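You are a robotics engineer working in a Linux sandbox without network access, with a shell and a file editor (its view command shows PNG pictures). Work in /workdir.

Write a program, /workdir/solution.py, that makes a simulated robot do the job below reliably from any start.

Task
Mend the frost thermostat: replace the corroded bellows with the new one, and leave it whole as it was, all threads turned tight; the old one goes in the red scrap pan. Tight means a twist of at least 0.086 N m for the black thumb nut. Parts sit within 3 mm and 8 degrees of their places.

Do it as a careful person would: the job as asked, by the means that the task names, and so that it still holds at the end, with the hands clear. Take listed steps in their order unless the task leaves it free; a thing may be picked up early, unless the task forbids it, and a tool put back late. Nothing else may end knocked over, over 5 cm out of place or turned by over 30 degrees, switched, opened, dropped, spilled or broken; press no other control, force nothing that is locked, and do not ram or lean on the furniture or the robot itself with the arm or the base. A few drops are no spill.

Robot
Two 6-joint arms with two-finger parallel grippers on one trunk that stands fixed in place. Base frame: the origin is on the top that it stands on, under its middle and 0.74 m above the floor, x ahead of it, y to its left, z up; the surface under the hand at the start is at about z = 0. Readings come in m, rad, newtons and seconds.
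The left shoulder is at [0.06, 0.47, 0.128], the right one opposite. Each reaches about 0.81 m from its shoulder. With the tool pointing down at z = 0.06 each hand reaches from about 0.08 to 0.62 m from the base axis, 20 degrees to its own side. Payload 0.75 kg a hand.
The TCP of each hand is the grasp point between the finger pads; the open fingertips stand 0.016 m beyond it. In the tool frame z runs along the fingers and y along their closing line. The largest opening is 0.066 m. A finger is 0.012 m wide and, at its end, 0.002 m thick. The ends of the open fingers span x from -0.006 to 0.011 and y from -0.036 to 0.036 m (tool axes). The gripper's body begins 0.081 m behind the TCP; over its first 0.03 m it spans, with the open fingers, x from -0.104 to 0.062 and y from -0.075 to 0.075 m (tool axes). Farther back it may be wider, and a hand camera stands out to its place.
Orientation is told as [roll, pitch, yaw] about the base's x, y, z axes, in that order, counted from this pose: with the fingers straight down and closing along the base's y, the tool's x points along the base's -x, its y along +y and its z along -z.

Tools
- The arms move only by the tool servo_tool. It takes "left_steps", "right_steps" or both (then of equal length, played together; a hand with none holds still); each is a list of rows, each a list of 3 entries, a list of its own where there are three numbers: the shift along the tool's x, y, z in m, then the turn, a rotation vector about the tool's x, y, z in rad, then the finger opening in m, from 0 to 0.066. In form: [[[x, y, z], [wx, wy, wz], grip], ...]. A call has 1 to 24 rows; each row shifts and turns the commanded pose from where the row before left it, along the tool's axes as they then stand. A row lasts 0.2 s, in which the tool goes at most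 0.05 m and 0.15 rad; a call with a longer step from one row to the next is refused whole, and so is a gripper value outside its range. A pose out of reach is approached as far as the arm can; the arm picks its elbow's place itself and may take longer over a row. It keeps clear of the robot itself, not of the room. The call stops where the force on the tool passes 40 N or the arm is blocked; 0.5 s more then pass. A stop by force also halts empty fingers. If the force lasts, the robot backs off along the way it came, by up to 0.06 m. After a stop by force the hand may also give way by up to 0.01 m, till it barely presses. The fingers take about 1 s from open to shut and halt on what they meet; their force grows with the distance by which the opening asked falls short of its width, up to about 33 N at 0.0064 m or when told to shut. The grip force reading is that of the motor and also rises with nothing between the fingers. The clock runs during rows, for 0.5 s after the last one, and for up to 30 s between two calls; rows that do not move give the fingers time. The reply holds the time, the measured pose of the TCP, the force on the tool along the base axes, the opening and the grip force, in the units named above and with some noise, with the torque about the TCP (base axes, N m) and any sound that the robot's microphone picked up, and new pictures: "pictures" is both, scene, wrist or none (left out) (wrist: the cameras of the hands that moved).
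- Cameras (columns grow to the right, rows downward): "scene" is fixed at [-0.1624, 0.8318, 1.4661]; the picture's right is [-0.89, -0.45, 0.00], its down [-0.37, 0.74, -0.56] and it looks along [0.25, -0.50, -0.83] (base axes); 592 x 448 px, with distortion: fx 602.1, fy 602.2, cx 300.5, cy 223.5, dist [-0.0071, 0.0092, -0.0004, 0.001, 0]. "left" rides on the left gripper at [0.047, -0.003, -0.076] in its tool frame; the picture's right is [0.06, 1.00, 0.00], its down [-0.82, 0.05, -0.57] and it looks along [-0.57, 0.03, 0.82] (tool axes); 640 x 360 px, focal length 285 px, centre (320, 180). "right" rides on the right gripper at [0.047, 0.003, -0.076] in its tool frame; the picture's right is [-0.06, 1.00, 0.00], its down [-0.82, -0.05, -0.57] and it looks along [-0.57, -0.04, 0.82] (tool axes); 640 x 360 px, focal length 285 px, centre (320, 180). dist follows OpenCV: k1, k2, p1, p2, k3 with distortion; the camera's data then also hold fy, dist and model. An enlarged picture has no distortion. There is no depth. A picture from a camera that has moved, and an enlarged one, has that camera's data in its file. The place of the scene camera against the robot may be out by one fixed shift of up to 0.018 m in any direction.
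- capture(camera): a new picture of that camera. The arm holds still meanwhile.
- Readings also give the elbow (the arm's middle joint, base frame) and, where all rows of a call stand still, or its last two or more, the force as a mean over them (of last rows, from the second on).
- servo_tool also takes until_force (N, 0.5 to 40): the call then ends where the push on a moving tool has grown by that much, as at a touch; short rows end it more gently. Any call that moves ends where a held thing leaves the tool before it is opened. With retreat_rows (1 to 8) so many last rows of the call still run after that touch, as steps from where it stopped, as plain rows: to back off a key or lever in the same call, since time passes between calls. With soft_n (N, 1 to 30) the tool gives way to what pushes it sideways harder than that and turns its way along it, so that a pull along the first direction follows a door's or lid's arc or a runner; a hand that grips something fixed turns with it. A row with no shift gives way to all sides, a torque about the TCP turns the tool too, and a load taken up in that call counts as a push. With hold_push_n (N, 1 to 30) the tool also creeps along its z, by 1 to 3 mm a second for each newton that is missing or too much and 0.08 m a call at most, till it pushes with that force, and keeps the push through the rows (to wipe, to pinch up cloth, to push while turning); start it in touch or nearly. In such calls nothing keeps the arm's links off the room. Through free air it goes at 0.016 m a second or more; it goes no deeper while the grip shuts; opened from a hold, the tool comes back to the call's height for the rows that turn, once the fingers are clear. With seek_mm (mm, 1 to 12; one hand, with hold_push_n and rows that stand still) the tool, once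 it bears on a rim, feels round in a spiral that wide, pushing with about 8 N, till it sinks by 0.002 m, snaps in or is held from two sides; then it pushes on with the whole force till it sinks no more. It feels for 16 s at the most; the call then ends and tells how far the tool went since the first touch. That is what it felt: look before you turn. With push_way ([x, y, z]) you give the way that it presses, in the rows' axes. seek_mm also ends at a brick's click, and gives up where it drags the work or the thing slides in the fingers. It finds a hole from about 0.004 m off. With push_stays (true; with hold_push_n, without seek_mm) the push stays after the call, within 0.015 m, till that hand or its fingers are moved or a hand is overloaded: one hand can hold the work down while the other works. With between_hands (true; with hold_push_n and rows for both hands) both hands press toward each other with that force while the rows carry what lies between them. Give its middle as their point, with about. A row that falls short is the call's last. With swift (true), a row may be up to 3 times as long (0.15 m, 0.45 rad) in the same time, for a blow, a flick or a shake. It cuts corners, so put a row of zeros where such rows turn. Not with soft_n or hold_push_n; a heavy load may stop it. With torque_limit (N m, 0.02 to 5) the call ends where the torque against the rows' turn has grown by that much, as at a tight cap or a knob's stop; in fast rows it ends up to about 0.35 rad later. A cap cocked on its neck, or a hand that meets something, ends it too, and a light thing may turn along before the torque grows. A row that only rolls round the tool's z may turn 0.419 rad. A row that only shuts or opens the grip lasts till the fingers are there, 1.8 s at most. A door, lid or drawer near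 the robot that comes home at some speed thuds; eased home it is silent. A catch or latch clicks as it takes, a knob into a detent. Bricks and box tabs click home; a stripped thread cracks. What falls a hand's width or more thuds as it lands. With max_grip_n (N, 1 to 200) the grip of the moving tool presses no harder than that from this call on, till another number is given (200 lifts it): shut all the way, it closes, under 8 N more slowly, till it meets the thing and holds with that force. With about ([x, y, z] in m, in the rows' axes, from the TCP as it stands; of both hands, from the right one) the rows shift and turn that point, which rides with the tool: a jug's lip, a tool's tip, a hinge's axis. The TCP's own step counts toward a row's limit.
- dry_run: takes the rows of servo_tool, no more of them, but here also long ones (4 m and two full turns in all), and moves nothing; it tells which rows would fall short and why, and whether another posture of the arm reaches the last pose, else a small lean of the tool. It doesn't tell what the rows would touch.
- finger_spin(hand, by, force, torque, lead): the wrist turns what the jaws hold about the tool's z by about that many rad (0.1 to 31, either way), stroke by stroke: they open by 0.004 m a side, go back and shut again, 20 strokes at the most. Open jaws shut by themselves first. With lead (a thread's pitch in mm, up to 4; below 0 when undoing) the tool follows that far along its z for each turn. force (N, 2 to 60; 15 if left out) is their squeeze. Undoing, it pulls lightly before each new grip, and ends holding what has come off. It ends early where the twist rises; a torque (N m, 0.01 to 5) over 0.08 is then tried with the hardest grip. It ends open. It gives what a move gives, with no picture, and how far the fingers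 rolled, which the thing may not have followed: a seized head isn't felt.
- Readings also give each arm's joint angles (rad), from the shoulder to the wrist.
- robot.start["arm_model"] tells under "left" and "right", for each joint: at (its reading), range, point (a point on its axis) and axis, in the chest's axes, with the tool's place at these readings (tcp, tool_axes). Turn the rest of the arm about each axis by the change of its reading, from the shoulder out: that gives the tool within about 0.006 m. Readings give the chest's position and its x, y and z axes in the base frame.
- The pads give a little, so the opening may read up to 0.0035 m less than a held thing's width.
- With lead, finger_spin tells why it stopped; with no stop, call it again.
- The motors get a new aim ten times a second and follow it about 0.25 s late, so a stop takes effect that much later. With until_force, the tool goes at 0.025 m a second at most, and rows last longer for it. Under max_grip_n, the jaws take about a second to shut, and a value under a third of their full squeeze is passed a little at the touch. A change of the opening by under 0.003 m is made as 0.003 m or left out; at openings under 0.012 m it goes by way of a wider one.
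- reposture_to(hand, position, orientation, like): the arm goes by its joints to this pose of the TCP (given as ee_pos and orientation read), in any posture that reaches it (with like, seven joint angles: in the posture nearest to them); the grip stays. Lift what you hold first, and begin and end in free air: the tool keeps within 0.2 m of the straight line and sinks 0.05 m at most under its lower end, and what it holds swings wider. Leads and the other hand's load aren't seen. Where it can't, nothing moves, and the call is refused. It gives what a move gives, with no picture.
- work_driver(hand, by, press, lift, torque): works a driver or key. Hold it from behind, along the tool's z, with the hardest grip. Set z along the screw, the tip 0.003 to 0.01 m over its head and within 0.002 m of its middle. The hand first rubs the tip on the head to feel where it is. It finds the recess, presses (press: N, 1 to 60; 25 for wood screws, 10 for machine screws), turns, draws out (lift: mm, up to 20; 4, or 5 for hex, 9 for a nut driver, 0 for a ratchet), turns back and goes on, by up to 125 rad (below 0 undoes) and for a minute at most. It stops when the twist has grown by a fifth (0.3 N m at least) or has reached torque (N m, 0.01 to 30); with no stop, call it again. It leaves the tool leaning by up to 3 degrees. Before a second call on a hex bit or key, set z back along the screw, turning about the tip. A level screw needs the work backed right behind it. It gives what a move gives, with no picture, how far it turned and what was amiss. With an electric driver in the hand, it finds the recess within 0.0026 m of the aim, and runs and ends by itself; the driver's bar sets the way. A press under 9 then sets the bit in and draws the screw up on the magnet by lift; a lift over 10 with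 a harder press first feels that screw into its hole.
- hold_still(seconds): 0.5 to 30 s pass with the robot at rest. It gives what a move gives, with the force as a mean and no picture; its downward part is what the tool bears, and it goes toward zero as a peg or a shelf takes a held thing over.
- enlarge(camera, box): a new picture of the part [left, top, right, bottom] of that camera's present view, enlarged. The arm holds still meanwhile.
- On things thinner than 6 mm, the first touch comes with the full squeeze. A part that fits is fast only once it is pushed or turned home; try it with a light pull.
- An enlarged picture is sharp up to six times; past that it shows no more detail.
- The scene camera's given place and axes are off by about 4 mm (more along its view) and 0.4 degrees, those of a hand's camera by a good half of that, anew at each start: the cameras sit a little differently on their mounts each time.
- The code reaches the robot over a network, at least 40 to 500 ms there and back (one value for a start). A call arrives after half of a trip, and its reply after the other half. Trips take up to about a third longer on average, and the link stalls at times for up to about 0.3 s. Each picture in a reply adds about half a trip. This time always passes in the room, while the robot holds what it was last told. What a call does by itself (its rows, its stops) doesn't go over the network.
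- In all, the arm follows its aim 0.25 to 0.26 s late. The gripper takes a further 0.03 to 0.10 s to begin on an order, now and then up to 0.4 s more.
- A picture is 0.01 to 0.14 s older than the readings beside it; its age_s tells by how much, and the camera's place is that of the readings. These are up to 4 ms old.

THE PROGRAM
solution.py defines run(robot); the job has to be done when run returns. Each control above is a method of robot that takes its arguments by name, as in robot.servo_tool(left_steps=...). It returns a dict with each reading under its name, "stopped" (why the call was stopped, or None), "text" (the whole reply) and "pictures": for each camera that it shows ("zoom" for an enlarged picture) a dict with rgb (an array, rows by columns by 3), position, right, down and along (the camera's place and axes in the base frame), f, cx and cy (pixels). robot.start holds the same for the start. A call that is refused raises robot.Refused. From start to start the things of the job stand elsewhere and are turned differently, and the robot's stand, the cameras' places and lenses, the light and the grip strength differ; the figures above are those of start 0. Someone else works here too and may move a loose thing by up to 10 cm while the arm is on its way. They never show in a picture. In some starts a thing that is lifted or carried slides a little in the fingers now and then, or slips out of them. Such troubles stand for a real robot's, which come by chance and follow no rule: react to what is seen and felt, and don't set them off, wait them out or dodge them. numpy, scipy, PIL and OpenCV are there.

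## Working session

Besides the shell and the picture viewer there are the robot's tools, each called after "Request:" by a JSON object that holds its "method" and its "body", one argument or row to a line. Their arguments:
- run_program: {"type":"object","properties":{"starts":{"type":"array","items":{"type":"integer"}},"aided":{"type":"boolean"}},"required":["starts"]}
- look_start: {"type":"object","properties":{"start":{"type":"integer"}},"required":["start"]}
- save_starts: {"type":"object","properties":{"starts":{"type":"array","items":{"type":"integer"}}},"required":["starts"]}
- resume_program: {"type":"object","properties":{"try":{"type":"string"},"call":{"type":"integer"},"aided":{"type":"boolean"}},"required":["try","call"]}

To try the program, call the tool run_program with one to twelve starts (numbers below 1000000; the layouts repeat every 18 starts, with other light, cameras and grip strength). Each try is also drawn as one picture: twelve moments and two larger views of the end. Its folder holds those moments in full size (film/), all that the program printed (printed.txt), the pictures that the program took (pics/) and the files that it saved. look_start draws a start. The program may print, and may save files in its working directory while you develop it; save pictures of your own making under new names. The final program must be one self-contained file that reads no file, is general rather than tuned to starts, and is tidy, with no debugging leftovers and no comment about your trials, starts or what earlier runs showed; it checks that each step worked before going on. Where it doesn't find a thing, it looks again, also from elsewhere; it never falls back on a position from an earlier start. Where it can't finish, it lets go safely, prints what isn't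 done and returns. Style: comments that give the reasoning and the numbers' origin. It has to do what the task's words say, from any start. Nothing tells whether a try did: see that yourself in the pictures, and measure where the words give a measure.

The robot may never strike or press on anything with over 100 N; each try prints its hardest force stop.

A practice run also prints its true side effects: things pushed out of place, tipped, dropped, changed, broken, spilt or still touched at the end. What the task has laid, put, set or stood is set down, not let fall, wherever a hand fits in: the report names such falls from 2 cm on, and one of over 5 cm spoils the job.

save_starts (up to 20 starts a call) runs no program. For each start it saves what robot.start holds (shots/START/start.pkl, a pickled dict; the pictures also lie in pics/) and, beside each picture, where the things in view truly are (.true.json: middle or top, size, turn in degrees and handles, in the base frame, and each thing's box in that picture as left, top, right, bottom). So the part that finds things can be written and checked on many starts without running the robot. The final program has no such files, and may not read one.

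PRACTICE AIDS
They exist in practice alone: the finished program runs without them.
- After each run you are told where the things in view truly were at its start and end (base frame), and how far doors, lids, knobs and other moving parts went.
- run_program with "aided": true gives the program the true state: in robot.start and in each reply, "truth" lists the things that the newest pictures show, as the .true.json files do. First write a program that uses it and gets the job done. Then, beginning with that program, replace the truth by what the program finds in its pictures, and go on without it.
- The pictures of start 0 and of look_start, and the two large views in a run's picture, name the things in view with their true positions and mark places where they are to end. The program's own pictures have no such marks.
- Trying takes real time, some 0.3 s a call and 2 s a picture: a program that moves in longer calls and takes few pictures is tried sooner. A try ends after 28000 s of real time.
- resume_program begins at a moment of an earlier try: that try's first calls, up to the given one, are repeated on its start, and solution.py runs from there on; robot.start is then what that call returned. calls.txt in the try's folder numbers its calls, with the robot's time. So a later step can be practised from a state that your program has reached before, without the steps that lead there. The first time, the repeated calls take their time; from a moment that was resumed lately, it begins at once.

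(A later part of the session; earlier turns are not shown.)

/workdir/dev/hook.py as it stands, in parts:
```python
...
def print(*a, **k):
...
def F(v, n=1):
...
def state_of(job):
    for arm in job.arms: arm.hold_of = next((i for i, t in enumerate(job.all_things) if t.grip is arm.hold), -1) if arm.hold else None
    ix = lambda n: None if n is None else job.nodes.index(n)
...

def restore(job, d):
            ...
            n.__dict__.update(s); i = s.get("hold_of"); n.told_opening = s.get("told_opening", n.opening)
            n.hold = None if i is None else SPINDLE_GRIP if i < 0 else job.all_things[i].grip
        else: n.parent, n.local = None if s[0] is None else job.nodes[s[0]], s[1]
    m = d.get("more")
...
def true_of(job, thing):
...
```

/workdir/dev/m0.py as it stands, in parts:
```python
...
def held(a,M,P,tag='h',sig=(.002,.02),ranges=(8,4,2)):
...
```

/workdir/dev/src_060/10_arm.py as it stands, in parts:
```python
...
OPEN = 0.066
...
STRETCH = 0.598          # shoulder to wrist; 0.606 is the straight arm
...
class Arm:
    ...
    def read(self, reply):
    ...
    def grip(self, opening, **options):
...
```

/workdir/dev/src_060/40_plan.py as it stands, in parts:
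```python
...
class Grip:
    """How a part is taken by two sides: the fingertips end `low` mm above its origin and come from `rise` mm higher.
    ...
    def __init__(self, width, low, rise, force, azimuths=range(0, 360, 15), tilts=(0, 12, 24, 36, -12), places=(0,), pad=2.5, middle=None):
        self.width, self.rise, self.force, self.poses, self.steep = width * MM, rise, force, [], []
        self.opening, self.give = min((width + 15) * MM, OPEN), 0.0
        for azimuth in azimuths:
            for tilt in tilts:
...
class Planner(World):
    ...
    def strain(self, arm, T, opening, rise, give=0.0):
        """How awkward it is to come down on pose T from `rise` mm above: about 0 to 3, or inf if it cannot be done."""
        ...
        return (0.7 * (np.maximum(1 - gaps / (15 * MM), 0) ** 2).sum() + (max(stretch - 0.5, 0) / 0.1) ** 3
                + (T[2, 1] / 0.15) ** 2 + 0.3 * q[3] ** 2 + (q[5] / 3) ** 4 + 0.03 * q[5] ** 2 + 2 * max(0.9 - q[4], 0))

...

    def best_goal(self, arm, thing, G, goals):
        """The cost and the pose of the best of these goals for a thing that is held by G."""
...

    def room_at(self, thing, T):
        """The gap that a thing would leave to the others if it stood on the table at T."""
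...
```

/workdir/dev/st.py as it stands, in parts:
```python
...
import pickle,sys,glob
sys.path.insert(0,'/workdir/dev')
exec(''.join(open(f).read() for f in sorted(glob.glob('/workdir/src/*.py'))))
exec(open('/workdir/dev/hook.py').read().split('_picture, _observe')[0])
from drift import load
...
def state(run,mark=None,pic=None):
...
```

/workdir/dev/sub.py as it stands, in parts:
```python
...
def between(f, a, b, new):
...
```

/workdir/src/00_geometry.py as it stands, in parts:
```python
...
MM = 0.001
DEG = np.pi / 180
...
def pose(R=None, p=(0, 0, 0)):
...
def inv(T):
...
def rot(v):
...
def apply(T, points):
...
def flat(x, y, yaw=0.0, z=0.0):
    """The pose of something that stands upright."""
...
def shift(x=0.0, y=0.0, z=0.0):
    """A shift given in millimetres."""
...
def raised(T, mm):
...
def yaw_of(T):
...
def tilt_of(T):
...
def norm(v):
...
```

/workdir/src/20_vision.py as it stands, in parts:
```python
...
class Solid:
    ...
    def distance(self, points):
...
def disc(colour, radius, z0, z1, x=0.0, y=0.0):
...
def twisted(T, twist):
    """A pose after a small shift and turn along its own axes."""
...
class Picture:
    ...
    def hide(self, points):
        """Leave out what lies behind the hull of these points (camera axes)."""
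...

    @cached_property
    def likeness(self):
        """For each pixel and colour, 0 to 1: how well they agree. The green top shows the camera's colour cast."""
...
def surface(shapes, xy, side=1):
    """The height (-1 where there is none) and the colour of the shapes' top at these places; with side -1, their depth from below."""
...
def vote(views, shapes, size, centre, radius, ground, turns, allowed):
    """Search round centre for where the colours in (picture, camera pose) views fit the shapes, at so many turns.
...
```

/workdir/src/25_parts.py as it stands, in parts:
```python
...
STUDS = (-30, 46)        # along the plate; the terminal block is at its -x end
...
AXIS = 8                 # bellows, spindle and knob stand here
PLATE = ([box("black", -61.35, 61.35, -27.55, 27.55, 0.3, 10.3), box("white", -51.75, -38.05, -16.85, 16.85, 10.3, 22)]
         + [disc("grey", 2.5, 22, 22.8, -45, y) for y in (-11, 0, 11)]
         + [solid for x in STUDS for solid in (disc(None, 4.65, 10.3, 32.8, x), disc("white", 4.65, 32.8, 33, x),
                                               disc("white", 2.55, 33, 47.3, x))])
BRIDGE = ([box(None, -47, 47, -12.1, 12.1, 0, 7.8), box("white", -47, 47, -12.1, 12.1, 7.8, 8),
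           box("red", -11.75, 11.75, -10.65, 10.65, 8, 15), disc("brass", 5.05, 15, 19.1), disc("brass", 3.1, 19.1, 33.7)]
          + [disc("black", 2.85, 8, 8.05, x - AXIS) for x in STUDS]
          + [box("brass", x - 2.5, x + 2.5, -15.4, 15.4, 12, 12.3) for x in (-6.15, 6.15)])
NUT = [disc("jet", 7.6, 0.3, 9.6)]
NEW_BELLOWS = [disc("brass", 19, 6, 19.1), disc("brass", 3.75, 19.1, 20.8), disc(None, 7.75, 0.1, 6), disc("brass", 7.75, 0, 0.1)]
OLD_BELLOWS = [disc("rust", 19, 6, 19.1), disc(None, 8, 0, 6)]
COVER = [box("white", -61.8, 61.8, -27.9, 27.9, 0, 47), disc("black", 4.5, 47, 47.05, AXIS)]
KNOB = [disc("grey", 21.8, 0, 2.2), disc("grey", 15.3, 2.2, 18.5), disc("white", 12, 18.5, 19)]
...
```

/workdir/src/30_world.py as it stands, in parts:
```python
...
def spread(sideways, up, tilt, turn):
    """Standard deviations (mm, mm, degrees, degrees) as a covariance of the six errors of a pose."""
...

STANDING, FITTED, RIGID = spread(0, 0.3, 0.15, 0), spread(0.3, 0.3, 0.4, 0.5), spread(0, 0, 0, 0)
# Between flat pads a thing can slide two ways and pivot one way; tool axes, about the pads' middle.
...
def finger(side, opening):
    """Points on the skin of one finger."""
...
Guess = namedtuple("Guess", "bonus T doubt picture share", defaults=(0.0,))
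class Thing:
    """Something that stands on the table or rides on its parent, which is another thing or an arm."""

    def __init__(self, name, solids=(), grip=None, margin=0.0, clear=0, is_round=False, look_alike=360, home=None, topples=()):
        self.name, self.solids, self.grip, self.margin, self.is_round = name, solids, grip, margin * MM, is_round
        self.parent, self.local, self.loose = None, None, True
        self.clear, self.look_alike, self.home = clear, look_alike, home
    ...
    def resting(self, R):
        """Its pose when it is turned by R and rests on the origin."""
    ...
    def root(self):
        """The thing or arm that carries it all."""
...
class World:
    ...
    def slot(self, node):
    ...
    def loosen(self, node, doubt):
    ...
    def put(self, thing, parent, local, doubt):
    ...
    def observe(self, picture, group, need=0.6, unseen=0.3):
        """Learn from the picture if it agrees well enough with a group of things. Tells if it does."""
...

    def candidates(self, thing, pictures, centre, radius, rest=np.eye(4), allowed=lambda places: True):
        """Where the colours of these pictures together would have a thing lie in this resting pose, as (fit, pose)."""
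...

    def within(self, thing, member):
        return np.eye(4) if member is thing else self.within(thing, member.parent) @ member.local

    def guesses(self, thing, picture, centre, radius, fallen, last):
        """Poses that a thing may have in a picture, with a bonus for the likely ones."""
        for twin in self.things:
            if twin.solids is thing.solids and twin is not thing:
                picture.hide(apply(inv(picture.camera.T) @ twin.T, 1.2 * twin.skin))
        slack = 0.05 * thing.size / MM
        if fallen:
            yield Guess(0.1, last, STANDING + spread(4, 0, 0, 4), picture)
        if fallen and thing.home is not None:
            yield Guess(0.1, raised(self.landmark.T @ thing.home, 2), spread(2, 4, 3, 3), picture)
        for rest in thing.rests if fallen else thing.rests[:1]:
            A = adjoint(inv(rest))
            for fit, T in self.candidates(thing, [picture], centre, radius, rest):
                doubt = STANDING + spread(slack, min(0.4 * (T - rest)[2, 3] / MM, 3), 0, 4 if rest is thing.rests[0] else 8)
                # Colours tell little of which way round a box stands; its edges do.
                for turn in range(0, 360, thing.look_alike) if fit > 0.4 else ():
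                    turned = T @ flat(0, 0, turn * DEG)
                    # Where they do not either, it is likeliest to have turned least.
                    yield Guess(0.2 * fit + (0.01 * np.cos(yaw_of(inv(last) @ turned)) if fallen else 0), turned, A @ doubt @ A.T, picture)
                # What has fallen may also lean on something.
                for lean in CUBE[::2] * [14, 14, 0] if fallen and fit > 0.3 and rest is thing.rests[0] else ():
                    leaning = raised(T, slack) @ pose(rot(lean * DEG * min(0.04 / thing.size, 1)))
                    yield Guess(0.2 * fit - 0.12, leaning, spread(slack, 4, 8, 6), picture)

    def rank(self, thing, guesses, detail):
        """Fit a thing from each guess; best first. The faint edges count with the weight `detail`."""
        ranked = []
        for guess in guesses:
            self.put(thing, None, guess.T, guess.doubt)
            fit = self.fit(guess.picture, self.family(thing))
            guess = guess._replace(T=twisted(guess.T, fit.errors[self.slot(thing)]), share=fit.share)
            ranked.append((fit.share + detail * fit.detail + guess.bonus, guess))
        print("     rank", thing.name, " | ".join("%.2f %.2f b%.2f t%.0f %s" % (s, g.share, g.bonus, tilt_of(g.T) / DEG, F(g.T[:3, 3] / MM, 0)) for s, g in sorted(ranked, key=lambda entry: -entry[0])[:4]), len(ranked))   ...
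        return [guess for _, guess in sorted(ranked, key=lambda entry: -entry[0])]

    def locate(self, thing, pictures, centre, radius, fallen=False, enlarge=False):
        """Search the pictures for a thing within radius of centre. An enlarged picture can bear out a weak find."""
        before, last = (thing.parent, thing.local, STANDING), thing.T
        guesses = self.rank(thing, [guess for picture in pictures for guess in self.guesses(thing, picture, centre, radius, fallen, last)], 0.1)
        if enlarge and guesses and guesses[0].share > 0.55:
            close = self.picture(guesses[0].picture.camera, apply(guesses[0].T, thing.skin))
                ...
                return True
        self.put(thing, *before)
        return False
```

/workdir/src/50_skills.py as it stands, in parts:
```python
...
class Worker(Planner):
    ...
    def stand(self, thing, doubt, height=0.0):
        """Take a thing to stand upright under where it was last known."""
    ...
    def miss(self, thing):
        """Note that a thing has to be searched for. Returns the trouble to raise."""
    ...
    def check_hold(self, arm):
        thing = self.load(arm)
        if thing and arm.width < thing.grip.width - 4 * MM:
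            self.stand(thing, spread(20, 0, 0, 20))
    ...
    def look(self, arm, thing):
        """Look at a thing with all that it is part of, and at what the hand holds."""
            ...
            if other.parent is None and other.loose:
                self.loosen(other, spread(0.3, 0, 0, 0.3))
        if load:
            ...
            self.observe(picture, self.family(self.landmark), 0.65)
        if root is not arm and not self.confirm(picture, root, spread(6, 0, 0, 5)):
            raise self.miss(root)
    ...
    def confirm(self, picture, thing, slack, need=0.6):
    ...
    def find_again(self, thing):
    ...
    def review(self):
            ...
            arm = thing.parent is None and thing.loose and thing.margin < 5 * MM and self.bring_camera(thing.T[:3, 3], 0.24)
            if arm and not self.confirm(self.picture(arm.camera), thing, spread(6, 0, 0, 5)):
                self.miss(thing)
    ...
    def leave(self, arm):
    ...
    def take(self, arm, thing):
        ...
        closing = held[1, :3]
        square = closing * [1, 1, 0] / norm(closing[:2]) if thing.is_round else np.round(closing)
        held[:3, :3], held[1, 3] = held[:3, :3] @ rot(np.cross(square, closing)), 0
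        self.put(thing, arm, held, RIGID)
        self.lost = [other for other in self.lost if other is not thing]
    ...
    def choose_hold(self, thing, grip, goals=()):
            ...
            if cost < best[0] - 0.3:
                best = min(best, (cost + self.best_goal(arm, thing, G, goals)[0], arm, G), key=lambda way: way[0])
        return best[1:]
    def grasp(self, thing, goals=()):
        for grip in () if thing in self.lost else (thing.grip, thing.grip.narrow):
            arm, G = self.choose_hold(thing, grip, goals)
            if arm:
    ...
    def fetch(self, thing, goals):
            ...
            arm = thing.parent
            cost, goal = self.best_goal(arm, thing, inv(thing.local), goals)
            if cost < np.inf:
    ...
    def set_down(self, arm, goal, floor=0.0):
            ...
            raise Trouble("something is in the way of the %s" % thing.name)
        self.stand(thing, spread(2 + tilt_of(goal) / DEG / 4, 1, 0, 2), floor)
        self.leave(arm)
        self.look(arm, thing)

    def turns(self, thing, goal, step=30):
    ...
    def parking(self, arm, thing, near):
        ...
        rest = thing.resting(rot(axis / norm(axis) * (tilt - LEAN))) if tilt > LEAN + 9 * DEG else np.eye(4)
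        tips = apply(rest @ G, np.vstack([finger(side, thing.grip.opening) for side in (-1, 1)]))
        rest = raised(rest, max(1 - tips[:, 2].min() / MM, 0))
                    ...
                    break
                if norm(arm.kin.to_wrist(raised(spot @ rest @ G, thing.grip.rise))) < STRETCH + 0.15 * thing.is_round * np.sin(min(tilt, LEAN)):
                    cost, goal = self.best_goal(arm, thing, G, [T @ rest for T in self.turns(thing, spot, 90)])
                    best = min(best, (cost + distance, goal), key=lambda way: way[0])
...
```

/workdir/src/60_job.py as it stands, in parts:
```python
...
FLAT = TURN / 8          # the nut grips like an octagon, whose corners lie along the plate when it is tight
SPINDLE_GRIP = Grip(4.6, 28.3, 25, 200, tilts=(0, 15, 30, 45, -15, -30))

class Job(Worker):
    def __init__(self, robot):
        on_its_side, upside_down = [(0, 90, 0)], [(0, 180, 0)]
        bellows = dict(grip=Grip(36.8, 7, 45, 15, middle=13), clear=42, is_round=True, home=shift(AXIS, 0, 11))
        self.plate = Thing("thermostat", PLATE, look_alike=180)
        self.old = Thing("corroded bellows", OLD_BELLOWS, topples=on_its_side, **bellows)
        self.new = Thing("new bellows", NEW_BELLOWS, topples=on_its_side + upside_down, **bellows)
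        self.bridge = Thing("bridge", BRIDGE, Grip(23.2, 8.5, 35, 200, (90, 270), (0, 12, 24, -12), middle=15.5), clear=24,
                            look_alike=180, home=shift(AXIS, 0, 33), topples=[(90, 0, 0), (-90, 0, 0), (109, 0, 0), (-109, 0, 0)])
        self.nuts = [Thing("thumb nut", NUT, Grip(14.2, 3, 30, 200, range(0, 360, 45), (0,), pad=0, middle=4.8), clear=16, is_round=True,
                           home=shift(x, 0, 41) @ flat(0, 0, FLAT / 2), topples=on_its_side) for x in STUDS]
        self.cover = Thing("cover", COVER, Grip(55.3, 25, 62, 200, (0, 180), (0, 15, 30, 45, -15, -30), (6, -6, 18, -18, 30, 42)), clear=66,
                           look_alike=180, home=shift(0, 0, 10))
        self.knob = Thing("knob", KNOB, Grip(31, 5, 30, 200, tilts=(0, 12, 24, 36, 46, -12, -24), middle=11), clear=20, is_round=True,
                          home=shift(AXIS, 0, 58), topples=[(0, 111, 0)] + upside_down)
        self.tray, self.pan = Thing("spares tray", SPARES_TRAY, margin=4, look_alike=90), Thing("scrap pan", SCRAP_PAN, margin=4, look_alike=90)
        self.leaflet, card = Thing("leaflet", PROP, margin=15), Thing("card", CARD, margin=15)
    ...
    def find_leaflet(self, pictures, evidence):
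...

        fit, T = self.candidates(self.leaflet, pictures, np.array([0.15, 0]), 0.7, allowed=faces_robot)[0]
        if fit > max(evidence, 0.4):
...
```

View /tmp/m.png

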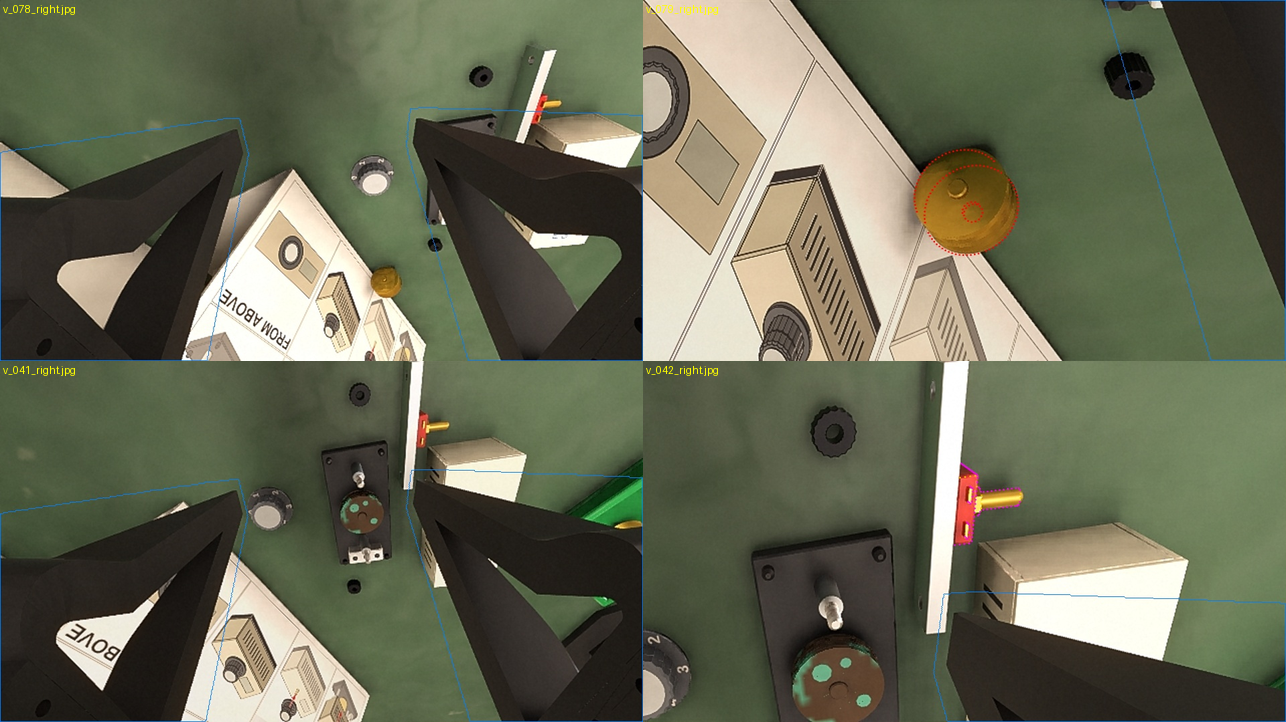

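```bash
cd /workdir; python3 - <<'E'
import sys; sys.path.insert(0,'/workdir/dev'); from sub import *
sub('25','''disc(None, 7.75, 0.1, 6), disc("brass", 7.75, 0, 0.1)]''','''disc("brass", 7.75, 0, 6)]''')
sub('30','''STANDING, FITTED, RIGID =''','''def level(T, doubt):
    """Takes a doubt from level axes to the axes of pose T."""
    A = block_diag(T[:3, :3].T, T[:3, :3].T)
    return A @ doubt @ A.T


STANDING, FITTED, RIGID =''')
between('30','''    def candidates''','''    def within''','''    def ground(self, thing):
        """The shapes on which a part may come to lie."""
        return [(other.solids, other.T) for other in self.things if thing.grips and other is not thing and other.root not in self.arms]

    def candidates(self, thing, pictures, centre, radius, rest=np.eye(4), allowed=lambda places: True):
        """The spots where the colours of these pictures together would have a thing lie in this resting pose, as (fit, spot)."""
        family = self.family(thing)
        shapes = [(member.solids, rest @ self.within(thing, member)) for member in family]
        size = np.ptp(np.vstack([apply(T, member.skin) for member, (_, T) in zip(family, shapes)])[:, :2], axis=0).max()
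        turns = 24 if not thing.is_round else 1 if abs(rest[2, 2]) > 0.99 else 12
        return vote([(picture, picture.camera.T) for picture in pictures], shapes, size, centre, radius, self.ground(thing), turns, allowed)

''')
between('30','''    def guesses(self''','''    def rank''','''    def guesses(self, thing, picture, centre, radius, fallen, last):
        """Poses that a thing may have in a picture, with a bonus for the likely ones."""
        for twin in self.things:
            if twin.solids is thing.solids and twin is not thing:
                picture.hide(apply(inv(picture.camera.T) @ twin.T, 1.2 * twin.skin))
        if fallen:
            yield Guess(0.1, last, level(last, STANDING + spread(4, 0, 0, 4)), picture)
        if fallen and thing.home is not None:
            yield Guess(0.1, raised(self.landmark.T @ thing.home, 2), spread(2, 4, 3, 3), picture)
        for rest in thing.rests if fallen else thing.rests[:1]:
            lying = abs(rest[2, 2]) < 0.99
            slack = (0.05 + 0.07 * lying * thing.is_round) * thing.size / MM
            for order, (fit, spot) in enumerate(self.candidates(thing, [picture], centre, radius, rest)):
                doubt = level(rest, STANDING + spread(slack, min(0.4 * spot[2, 3] / MM, 3), 0, 4 + 5 * lying))
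                # Colours tell little of which way round a thing stands; its edges do.
                for turn in range(0, 360, 30 if lying and thing.is_round else thing.look_alike) if fit > 0.4 - 0.1 * fallen else ():
                    T = spot @ flat(0, 0, turn * DEG) @ rest
                    # Where they do not either, it is likeliest to have turned least.
                    yield Guess(0.2 * fit + (0.01 * np.cos(yaw_of(inv(last) @ T)) if fallen else 0), T, doubt, picture)
                if fallen and fit > 0.3 and order < 2:
                    yield from (Guess(0.2 * fit - 0.1, T, spread(0.1 * thing.size / MM, 4, 9, 9), picture) for T in self.leaning(thing, spot, rest))

    def leaning(self, thing, spot, rest):
        """Tilted poses near a spot in which a part would rest against something."""
        ground = self.ground(thing)
        for bearing in np.arange(8) * np.pi / 4 if ground else ():
            for tilt in (17, 40):
                T = spot @ thing.resting(rot(tilt * DEG * rot([0, 0, bearing])[:, 0]) @ rest[:3, :3])
                skin = apply(T, thing.skin)
                # Where the colours put it is rough, so it may lie on the table as well as on what is under that place.
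                for height in {0.0, round(float((surface(ground, skin[:, :2])[0].clip(0) - skin[:, 2]).max() + spot[2, 3]), 2)}:
                    lift = shift(z=(height - spot[2, 3]) / MM)
                    if -8 * MM < min(solid.distance(apply(inv(S) @ lift, skin)).min() for solids, S in ground for solid in solids) < 6 * MM:
                        yield lift @ T

''')
between('30','''        if enlarge and guesses''','''        self.put(thing, *before)''','''        guesses = self.rank(thing, guesses[:12], 0.1)
        if enlarge and guesses and guesses[0].share > 0.55:
            close = self.picture(guesses[0].picture.camera, apply(guesses[0].T, thing.skin))
            rivals = [guess for guess in guesses if guess.share > 0.45 and norm((guess.T - guesses[0].T)[:3, 3]) < thing.size]
            guesses = self.rank(thing, [guess._replace(picture=close) for guess in rivals], 0.6)
        if guesses and guesses[0].share > (0.68 if enlarge else 0.72):
            # The picture is to tell where the thing is, and not where the camera is.
            _, T, doubt, picture, _ = guesses[0]
            self.put(thing, None, T, doubt + level(T, spread(25, 0, 0, 4)))
            if self.observe(picture, self.family(thing)):
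                return True
''')
sub('30','''solids=(), grip=None, margin''','''solids=(), grips=(), margin''')
sub('30','''        self.name, self.solids, self.grip, self.margin, self.is_round = name, solids, grip, margin * MM, is_round
''','''        self.name, self.solids, self.margin, self.is_round = name, solids, margin * MM, is_round
        self.grips, self.grip = grips, grips[0] if grips else None
''')
# grips
sub('40','''        self.opening, self.give = min((width + 15) * MM, OPEN), 0.0
''','''        self.opening, self.give, self.centre = min((width + 15) * MM, OPEN), 0.0, 0.0
''')
sub('40','''    @cached_property
    def narrow''','''    def by_faces(self, centre, turns=range(0, 360, 15)):
        """Turn it into a grip for a part that lies on its side: across its thickness, whose middle is `centre` mm above its origin."""
        self.centre = centre * MM
        self.poses = [(cost, flat(0, 0, turn * DEG, self.centre) @ pose(rot([np.pi / 2, 0, 0])) @ G) for turn in turns for cost, G in self.poses]
        return self

    @cached_property
    def narrow''')
sub('40','''(T[2, 1] / 0.15) ** 2''','''np.log1p((T[2, 1] / 0.15) ** 2)''')
between('40','''    def best_goal''','''    def room_at''','''    def best_goal(self, arm, grip, G, goals):
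        """The cost and the pose of the best of these goals for a thing that is held by G."""
        return min(((self.strain(arm, goal @ G, grip.opening, grip.rise), goal) for goal in goals), key=lambda way: way[0])

''')
sub('50','''self.best_goal(arm, thing, G, goals)[0]''','''self.best_goal(arm, grip, G, goals)[0]''')
sub('50','''self.best_goal(arm, thing, inv(thing.local), goals)''','''self.best_goal(arm, arm.hold, inv(thing.local), goals)''')
sub('50','''self.best_goal(arm, thing, G, [T @ rest''','''self.best_goal(arm, arm.hold, G, [T @ rest''')
sub('50','''finger(side, thing.grip.opening)''','''finger(side, arm.hold.opening)''')
sub('50','''G, thing.grip.rise))) < STRETCH''','''G, arm.hold.rise))) < STRETCH''')
sub('50','''arm.width < thing.grip.width - 4 * MM''','''arm.width < arm.hold.width - 4 * MM''')
sub('50','''        for grip in () if thing in self.lost else (thing.grip, thing.grip.narrow):
''','''        for grip in () if thing in self.lost else thing.grips + [grip.narrow for grip in thing.grips]:
''')
sub('50','''        square = closing * [1, 1, 0] / norm(closing[:2]) if thing.is_round else np.round(closing)
        held[:3, :3], held[1, 3] = held[:3, :3] @ rot(np.cross(square, closing)), 0
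''','''        square = closing * [1, 1, 0] / norm(closing[:2]) if thing.is_round and not arm.hold.centre else np.round(closing)
        held[:3, :3], held[1, 3] = held[:3, :3] @ rot(np.cross(square, closing)), -square[2] * arm.hold.centre
''')
sub('50','''self.loosen(other, spread(0.3, 0, 0, 0.3))''','''self.loosen(other, level(other.T, spread(0.3, 0, 0, 0.3)))''')
sub('50','''self.confirm(picture, root, spread(6, 0, 0, 5))''','''self.confirm(picture, root, level(root.T, spread(6, 0, 0, 5)))''')
sub('50','''self.confirm(self.picture(arm.camera), thing, spread(6, 0, 0, 5))''','''self.confirm(self.picture(arm.camera), thing, level(thing.T, spread(6, 0, 0, 5)))''')
between('60','''        on_its_side, upside_down''','''        self.tray, self.pan =''','''        on_its_side, upside_down = [(0, 90, 0)], [(0, 180, 0)]
        self.plate = Thing("thermostat", PLATE, look_alike=180)
        self.old, self.new = (Thing(name, solids, BELLOWS_GRIPS, clear=42, is_round=True, home=shift(AXIS, 0, 11), topples=topples)
                              for name, solids, topples in (("corroded bellows", OLD_BELLOWS, on_its_side),
                                                            ("new bellows", NEW_BELLOWS, on_its_side + upside_down)))
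        self.bridge = Thing("bridge", BRIDGE, BRIDGE_GRIPS, clear=24, look_alike=180, home=shift(AXIS, 0, 33), topples=[(90, 0, 0), (109, 0, 0)])
        self.nuts = [Thing("thumb nut", NUT, NUT_GRIPS, clear=16, is_round=True, home=shift(x, 0, 41) @ flat(0, 0, FLAT / 2), topples=on_its_side)
                     for x in STUDS]
        self.cover = Thing("cover", COVER, COVER_GRIPS, clear=66, look_alike=180, home=shift(0, 0, 10))
        self.knob = Thing("knob", KNOB, KNOB_GRIPS, clear=20, is_round=True, home=shift(AXIS, 0, 58), topples=[(0, 111, 0)] + upside_down)
''')
sub('60','''SPINDLE_GRIP = Grip(''','''# The widths are what the fingers read on each part. The hollow bellows is held lightly, the rest with the full squeeze.
BELLOWS_GRIPS = [Grip(36.8, 7, 45, 15, middle=13), Grip(12.5, 9, 30, 15, (0, 180), (0,)).by_faces(12.5)]
BRIDGE_GRIPS = [Grip(23.2, 8.5, 35, 200, (90, 270), (0, 12, 24, -12), middle=15.5),
                Grip(7, -2, 30, 200, (0, 180), (0, 20, -20), (24, -24)).by_faces(4, (0, 180))]
NUT_GRIPS = [Grip(14.2, 3, 30, 200, range(0, 360, 45), (0,), pad=0, middle=4.8), Grip(8.7, -2, 25, 200, (0, 180), (0,)).by_faces(5)]
COVER_GRIPS = [Grip(55.3, 25, 62, 200, (0, 180), (0, 15, 30, 45, -15, -30), (6, -6, 18, -18, 30, 42))]
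KNOB_GRIPS = [Grip(31, 5, 30, 200, tilts=(0, 12, 24, 36, 46, -12, -24), middle=11), Grip(18, 2, 35, 200, (0, 180), (0,)).by_faces(9.5)]
SPINDLE_GRIP = Grip(''')
sub('60','''        fit, T = self.candidates(self.leaflet''','''        fit, T = self.candidates(self.leaflet''')
s=open('dev/hook.py').read()
s=s.replace('''arm.hold_of = next((i for i, t in enumerate(job.all_things) if t.grip is arm.hold), -1) if arm.hold else None''','''arm.hold_of = next((i + 100 * k for i, t in enumerate(job.all_things) for k, g in enumerate(list(t.grips) + [g.narrow for g in t.grips]) if g is arm.hold), -1) if arm.hold else None''')
s=s.replace('''job.all_things[i].grip
''','''(lambda gs: gs + [g.narrow for g in gs])(job.all_things[i % 100].grips)[i // 100]
''')
open('dev/hook.py','w').write(s)
E
cat > dev/loctest.py <<'E'
# python3 dev/loctest.py run thing pics...   (a zoom picture that follows is not used)
exec(open('/workdir/dev/st.py').read())
run,name=sys.argv[1:3]
for n in map(int,sys.argv[3:]):
    job,p=state(run,pic=n); thing=eval('job.'+name); t=true_of(job,thing); t0=time.time()
    print('PIC',n,p.camera.name,t and (t['centre'],t['yaw'],t['tilt']))
    c=np.array(t['centre'][:2]) if t else thing.T[:2,3]
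    ok=job.locate(thing,[p],c,0.14,True,False)
    print('   ->',ok,'centre',apply(thing.T,(thing.skin.min(0)+thing.skin.max(0))/2)/MM,'tilt',tilt_of(thing.T)/DEG,'z',thing.T[:3,2],'%.1fs'%(time.time()-t0))
E
export OMP_NUM_THREADS=1; python3 dev/loctest.py 060_start122 new 70 73 78 79 80 99 100 2>&1 | cut -c1-220
```

```text
PIC 70 left ([0.419, 0.176, 0.019], 177.0, 90)
     rank new bellows 0.69 0.52 b0.12 t90 423,183,19 | 0.69 0.52 b0.12 t90 423,183,19 | 0.64 0.46 b0.12 t90 420,184,19 | 0.64 0.46 b0.12 t90 420,184,19 62
     rank new bellows 0.76 0.59 b0.12 t90 421,184,19 | 0.76 0.59 b0.12 t90 421,184,19 | 0.71 0.53 b0.12 t90 423,184,19 | 0.71 0.53 b0.12 t90 423,184,19 12
   -> False centre 265.5,71.7,10.4 tilt 0.00 z 0.0,0.0,1.0 1.0s
PIC 73 left ([0.419, 0.176, 0.019], 177.0, 90)
     rank new bellows 0.72 0.60 b0.09 t90 420,184,19 | 0.72 0.60 b0.08 t90 420,187,19 | 0.70 0.57 b0.09 t90 420,163,19 | 0.66 0.54 b0.08 t90 419,164,19 92
     rank new bellows 0.86 0.73 b0.09 t90 421,161,19 | 0.82 0.71 b0.08 t90 420,161,19 | 0.82 0.70 b0.08 t90 418,163,19 | 0.82 0.70 b0.08 t90 418,162,19 12
   -> True centre 426.3,166.1,18.9 tilt 90.0 z 0.06,1.00,-0.00 1.2s
PIC 78 right ([0.419, 0.176, 0.019], 177.0, 90)
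     rank new bellows 1.02 0.81 b0.19 t90 420,150,19 | 1.02 0.81 b0.19 t90 420,150,19 | 1.02 0.81 b0.18 t90 421,151,19 | 0.99 0.79 b0.18 t90 411,156,19 132
     rank new bellows 1.02 0.81 b0.19 t90 422,155,19 | 1.02 0.81 b0.19 t90 422,155,19 | 1.02 0.81 b0.18 t90 423,155,19 | 1.01 0.81 b0.17 t90 422,156,19 12
   -> True centre 425.6,172.9,19.0 tilt 90.0 z 0.05,1.00,0.00 1.4s
PIC 79 right ([0.419, 0.176, 0.019], 177.0, 90)
     rank new bellows 1.11 0.91 b0.18 t90 423,155,19 | 1.09 0.89 b0.19 t90 424,156,19 | 1.09 0.89 b0.19 t90 424,156,19 | 0.84 0.83 b0.01 t30 432,180,6 130
     rank new bellows 1.14 0.93 b0.19 t90 424,159,19 | 1.14 0.93 b0.19 t90 424,159,19 | 1.14 0.93 b0.19 t90 423,159,19 | 1.14 0.93 b0.19 t90 423,159,19 12
   -> True centre 424.7,170.6,19.0 tilt 90.0 z 0.06,1.00,0.00 2.9s
PIC 80 scene ([0.419, 0.176, 0.019], 177.0, 90)
     rank new bellows 0.72 0.69 b0.02 t40 430,181,7 | 0.72 0.63 b0.08 t0 430,178,-0 | 0.70 0.55 b0.13 t0 424,175,-0 | 0.68 0.56 b0.12 t90 414,159,19 127
     rank new bellows 0.76 0.64 b0.12 t90 416,161,19 | 0.72 0.69 b0.02 t40 430,181,7 | 0.72 0.63 b0.08 t0 429,178,-0 | 0.71 0.55 b0.13 t0 425,175,-0 12
   -> False centre 265.5,71.7,10.4 tilt 0.00 z 0.0,0.0,1.0 1.2s
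PIC 99 right ([0.419, 0.176, 0.019], 177.0, 90)
     rank new bellows 1.02 0.81 b0.18 t90 420,150,19 | 1.01 0.81 b0.19 t90 414,152,19 | 1.01 0.81 b0.17 t90 419,151,19 | 1.00 0.80 b0.18 t90 421,150,19 129
     rank new bellows 1.03 0.80 b0.18 t90 421,177,19 | 1.02 0.81 b0.18 t90 421,154,19 | 1.02 0.81 b0.18 t90 422,154,19 | 1.02 0.81 b0.18 t90 423,154,19 12
   -> True centre 426.2,177.7,19.0 tilt 90.0 z -0.03,-1.00,-0.00 1.4s
PIC 100 right ([0.419, 0.176, 0.019], 177.0, 90)
     rank new bellows 0.83 0.82 b0.01 t25 430,175,3 | 0.70 0.50 b0.18 t90 422,152,19 | 0.69 0.67 b0.01 t45 421,182,6 | 0.66 0.64 b0.01 t135 430,169,25 132
     rank new bellows 1.14 0.93 b0.19 t90 423,157,19 | 1.13 0.93 b0.18 t90 424,158,19 | 0.85 0.83 b0.01 t133 430,169,24 | 0.85 0.83 b0.01 t133 430,169,24 12
   -> True centre 424.9,170.5,19.0 tilt 90.0 z 0.06,1.00,0.00 3.0s
```

```bash
cd /workdir; python3 - <<'E'
import sys; sys.path.insert(0,'/workdir/dev'); from sub import *
between('30','''    def rank''','''    def locate''','''    def rank(self, thing, guesses, detail):
        """Fit a thing from each guess, and keep the best few unlike results. The faint edges count with the weight `detail`."""
        fits, best, marks = [], [], thing.size * np.vstack([np.zeros(3), np.eye(3)[2 * thing.is_round:]])
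        for guess in guesses:
            self.put(thing, None, guess.T, guess.doubt)
            fit = self.fit(guess.picture, self.family(thing))
            fits.append((fit.share + detail * fit.detail + guess.bonus,
                         guess._replace(T=twisted(guess.T, fit.errors[self.slot(thing)]), share=fit.share)))
        for _, guess in sorted(fits, key=lambda fit: -fit[0]):
            if len(best) < 8 and all(np.abs(apply(guess.T, marks) - apply(other.T, marks)).max() > 0.15 * thing.size for other in best):
                best.append(guess)
        print("     rank", thing.name, " | ".join("%.2f %.2f b%.2f t%.0f %s" % (s, g.share, g.bonus, tilt_of(g.T) / DEG, F(g.T[:3, 3] / MM, 0)) for s, g in sorted(fits, key=lambda entry: -entry[0]) if any(g is b for b in best[:3])), len(fits)) if best and best[0].share > 0.5 else 0  # DEV
        return best

''')
sub('30','''self.rank(thing, guesses[:12], 0.1)''','''self.rank(thing, guesses, 0.1)''')
sub('50','''        self.stand(thing, spread(2 + tilt_of(goal) / DEG / 4, 1, 0, 2), floor)
        self.leave(arm)
        self.look(arm, thing)
''','''        self.stand(thing, spread(2, 1, 0, 2), floor)
        self.leave(arm)
        if tilt_of(goal) < 5 * DEG:
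            self.look(arm, thing)
        elif not self.find_again(thing):
            raise self.miss(thing)
''')
E
export OMP_NUM_THREADS=1; python3 dev/loctest.py 060_start122 bridge 38 39 40 41 42 50 51 52 53 54 55 56 57 2>&1 | cut -c1-220;  python3 dev/loctest.py 060_start122 'nuts[0]' 12 13 14 15 16 17 18 2>&1 | cut -c1-220
```

```text
PIC 38 left ([0.207, 0.03, 0.012], -117.0, 90)
   -> False centre 199.7,-2.2,16.9 tilt 0.00 z 0.0,0.0,1.0 2.1s
PIC 39 right ([0.207, 0.03, 0.012], -117.0, 90)
     rank bridge 0.84 0.82 b-0.01 t96 226,19,18 | 0.80 0.78 b-0.01 t96 223,13,38 | 0.75 0.63 b0.10 t109 226,22,15 43
     rank bridge 0.85 0.83 b-0.01 t94 221,12,38 | 0.82 0.81 b-0.01 t98 224,18,21 | 0.75 0.72 b-0.01 t102 221,14,35 8
   -> True centre 205.6,19.5,37.3 tilt 91.0 z -0.90,0.43,-0.02 1.3s
PIC 40 scene ([0.207, 0.03, 0.012], -117.0, 90)
   -> False centre 199.7,-2.2,16.9 tilt 0.00 z 0.0,0.0,1.0 0.5s
PIC 41 right ([0.207, 0.03, 0.012], -117.0, 90)
     rank bridge 0.69 0.61 b0.07 t109 226,20,15 | 0.63 0.65 b-0.02 t111 203,13,25 | 0.59 0.62 b-0.04 t121 227,22,16 58
     rank bridge 0.64 0.66 b-0.02 t111 204,12,24 | 0.64 0.54 b0.07 t109 227,20,15 | 0.50 0.48 b-0.02 t88 200,12,15 8
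   -> False centre 199.7,-2.2,16.9 tilt 0.00 z 0.0,0.0,1.0 1.3s
PIC 42 right ([0.207, 0.03, 0.012], -117.0, 90)
     rank bridge 1.00 0.86 b0.10 t90 227,20,12 | 0.53 0.53 b-0.01 t104 206,11,19 | 0.49 0.39 b0.10 t90 200,12,12 41
     rank bridge 1.00 0.86 b0.10 t90 226,21,12 | 0.48 0.49 b-0.01 t104 206,9,23 | 0.43 0.33 b0.10 t90 202,12,12 8
   -> True centre 211.3,28.3,12.1 tilt 89.9 z -0.89,0.45,0.00 1.5s
PIC 50 left ([0.206, 0.03, 0.012], -117.0, 90)
   -> False centre 211.7,28.8,12.1 tilt 90.0 z -0.89,0.45,0.00 1.0s
PIC 51 left ([0.206, 0.03, 0.012], -117.0, 90)
     rank bridge 0.62 0.64 b-0.03 t72 204,46,14 | 0.61 0.54 b0.06 t90 191,21,12 | 0.60 0.48 b0.10 t90 228,19,12 59
     rank bridge 0.74 0.57 b0.10 t90 225,20,12 | 0.67 0.68 b-0.03 t94 208,51,34 | 0.63 0.57 b0.06 t90 207,46,12 8
   -> False centre 211.7,28.8,12.1 tilt 90.0 z -0.89,0.45,0.00 1.5s
PIC 52 left ([0.206, 0.03, 0.012], -117.0, 90)
   -> False centre 204.3,-98.0,12.1 tilt 90.0 z 0.85,0.52,0.00 1.8s
PIC 53 scene ([0.206, 0.03, 0.012], -117.0, 90)
   -> False centre 211.7,28.8,12.1 tilt 90.0 z -0.89,0.45,0.00 0.7s
PIC 54 left ([0.206, 0.03, 0.012], -117.0, 90)
   -> False centre 211.7,28.8,12.1 tilt 90.0 z -0.89,0.45,0.00 1.1s
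PIC 55 left ([0.206, 0.03, 0.012], -117.0, 90)
   -> False centre 211.7,28.8,12.1 tilt 90.0 z -0.89,0.45,0.00 0.3s
PIC 56 left ([0.206, 0.03, 0.012], -117.0, 90)
     rank bridge 0.82 0.63 b0.16 t90 225,22,12 | 0.54 0.38 b0.14 t90 194,38,12 | 0.46 0.30 b0.16 t90 190,-87,12 69
     rank bridge 0.80 0.61 b0.16 t90 225,22,12 | 0.56 0.40 b0.14 t90 194,39,12 | 0.46 0.30 b0.16 t90 190,-87,12 8
   -> False centre 211.7,28.8,12.1 tilt 90.0 z -0.89,0.45,0.00 1.2s
PIC 57 left ([0.206, 0.03, 0.012], -117.0, 90)
     rank bridge 0.92 0.68 b0.17 t90 225,22,12 | 0.56 0.32 b0.21 t90 184,-72,12 | 0.55 0.42 b0.12 t88 173,-74,26 59
     rank bridge 0.94 0.70 b0.17 t90 225,21,12 | 0.49 0.25 b0.21 t90 186,-70,12 | 0.44 0.32 b0.12 t49 199,-80,12 8
   -> False centre 211.7,28.8,12.1 tilt 90.0 z -0.89,0.45,0.00 1.4s
PIC 12 left ([0.283, -0.013, 0.007], 9.0, 90)
     rank thumb nut 0.60 0.51 b0.09 t0 286,-14,0 | 0.57 0.45 b0.11 t90 291,-12,8 | 0.53 0.40 b0.13 t90 283,-17,8 39
     rank thumb nut 0.64 0.55 b0.09 t0 286,-14,0 | 0.53 0.40 b0.13 t90 283,-17,8 | 0.50 0.38 b0.12 t90 284,-18,8 8
   -> False centre 310.1,-22.4,4.9 tilt 0.00 z 0.0,0.0,1.0 1.1s
PIC 13 left ([0.283, -0.013, 0.007], 9.0, 90)
     rank thumb nut 1.07 0.90 b0.13 t90 285,-10,8 | 1.06 0.90 b0.13 t90 287,-20,8 | 0.56 0.43 b0.13 t90 292,-12,8 39
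     rank thumb nut 1.07 0.90 b0.13 t90 285,-10,8 | 1.06 0.90 b0.13 t90 287,-20,8 | 0.56 0.43 b0.13 t90 283,-13,8 8
   -> True centre 286.4,-15.5,8.2 tilt 90.3 z 0.15,-0.99,-0.00 1.5s
PIC 14 right ([0.283, -0.013, 0.007], 9.0, 90)
     rank thumb nut 0.71 0.53 b0.14 t90 285,-11,8 | 0.71 0.53 b0.13 t90 286,-21,8 | 0.61 0.45 b0.14 t90 282,-20,8 51
     rank thumb nut 0.77 0.61 b0.13 t90 287,-11,8 | 0.74 0.60 b0.11 t0 285,-15,-0 | 0.71 0.53 b0.13 t90 286,-21,8 8
   -> False centre 310.1,-22.4,4.9 tilt 0.00 z 0.0,0.0,1.0 1.2s
PIC 15 scene ([0.283, -0.013, 0.007], 9.0, 90)
   -> False centre 310.1,-22.4,4.9 tilt 0.00 z 0.0,0.0,1.0 1.4s
PIC 16 left ([0.283, -0.013, 0.007], 9.0, 90)
     rank thumb nut 0.68 0.58 b0.10 t90 284,-8,8 | 0.68 0.58 b0.10 t90 286,-17,8 | 0.65 0.54 b0.11 t90 281,-16,8 64
     rank thumb nut 0.68 0.58 b0.10 t90 284,-8,8 | 0.68 0.58 b0.10 t90 286,-17,8 | 0.65 0.54 b0.11 t90 281,-16,8 8
   -> False centre 310.1,-22.4,4.9 tilt 0.00 z 0.0,0.0,1.0 1.2s
PIC 17 left ([0.283, -0.013, 0.007], 9.0, 90)
     rank thumb nut 0.91 0.79 b0.11 t90 285,-6,8 | 0.90 0.79 b0.11 t90 286,-16,8 | 0.60 0.47 b0.11 t90 290,-9,8 51
     rank thumb nut 0.87 0.76 b0.11 t90 284,-6,8 | 0.87 0.75 b0.11 t90 286,-16,8 | 0.58 0.45 b0.11 t90 290,-9,8 8
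   -> True centre 284.5,-11.1,7.7 tilt 90.0 z 0.17,-0.99,-0.00 1.4s
PIC 18 right ([0.283, -0.013, 0.007], 9.0, 90)
     rank thumb nut 0.75 0.60 b0.14 t90 286,-21,8 | 0.73 0.59 b0.12 t90 291,-23,8 | 0.72 0.59 b0.10 t90 284,-9,8 96
     rank thumb nut 0.75 0.60 b0.14 t90 286,-21,8 | 0.74 0.59 b0.14 t90 283,-11,8 | 0.70 0.57 b0.12 t90 287,-23,8 8
   -> False centre 284.6,-11.7,7.6 tilt 90.0 z 0.18,-0.98,-0.00 1.5s
```

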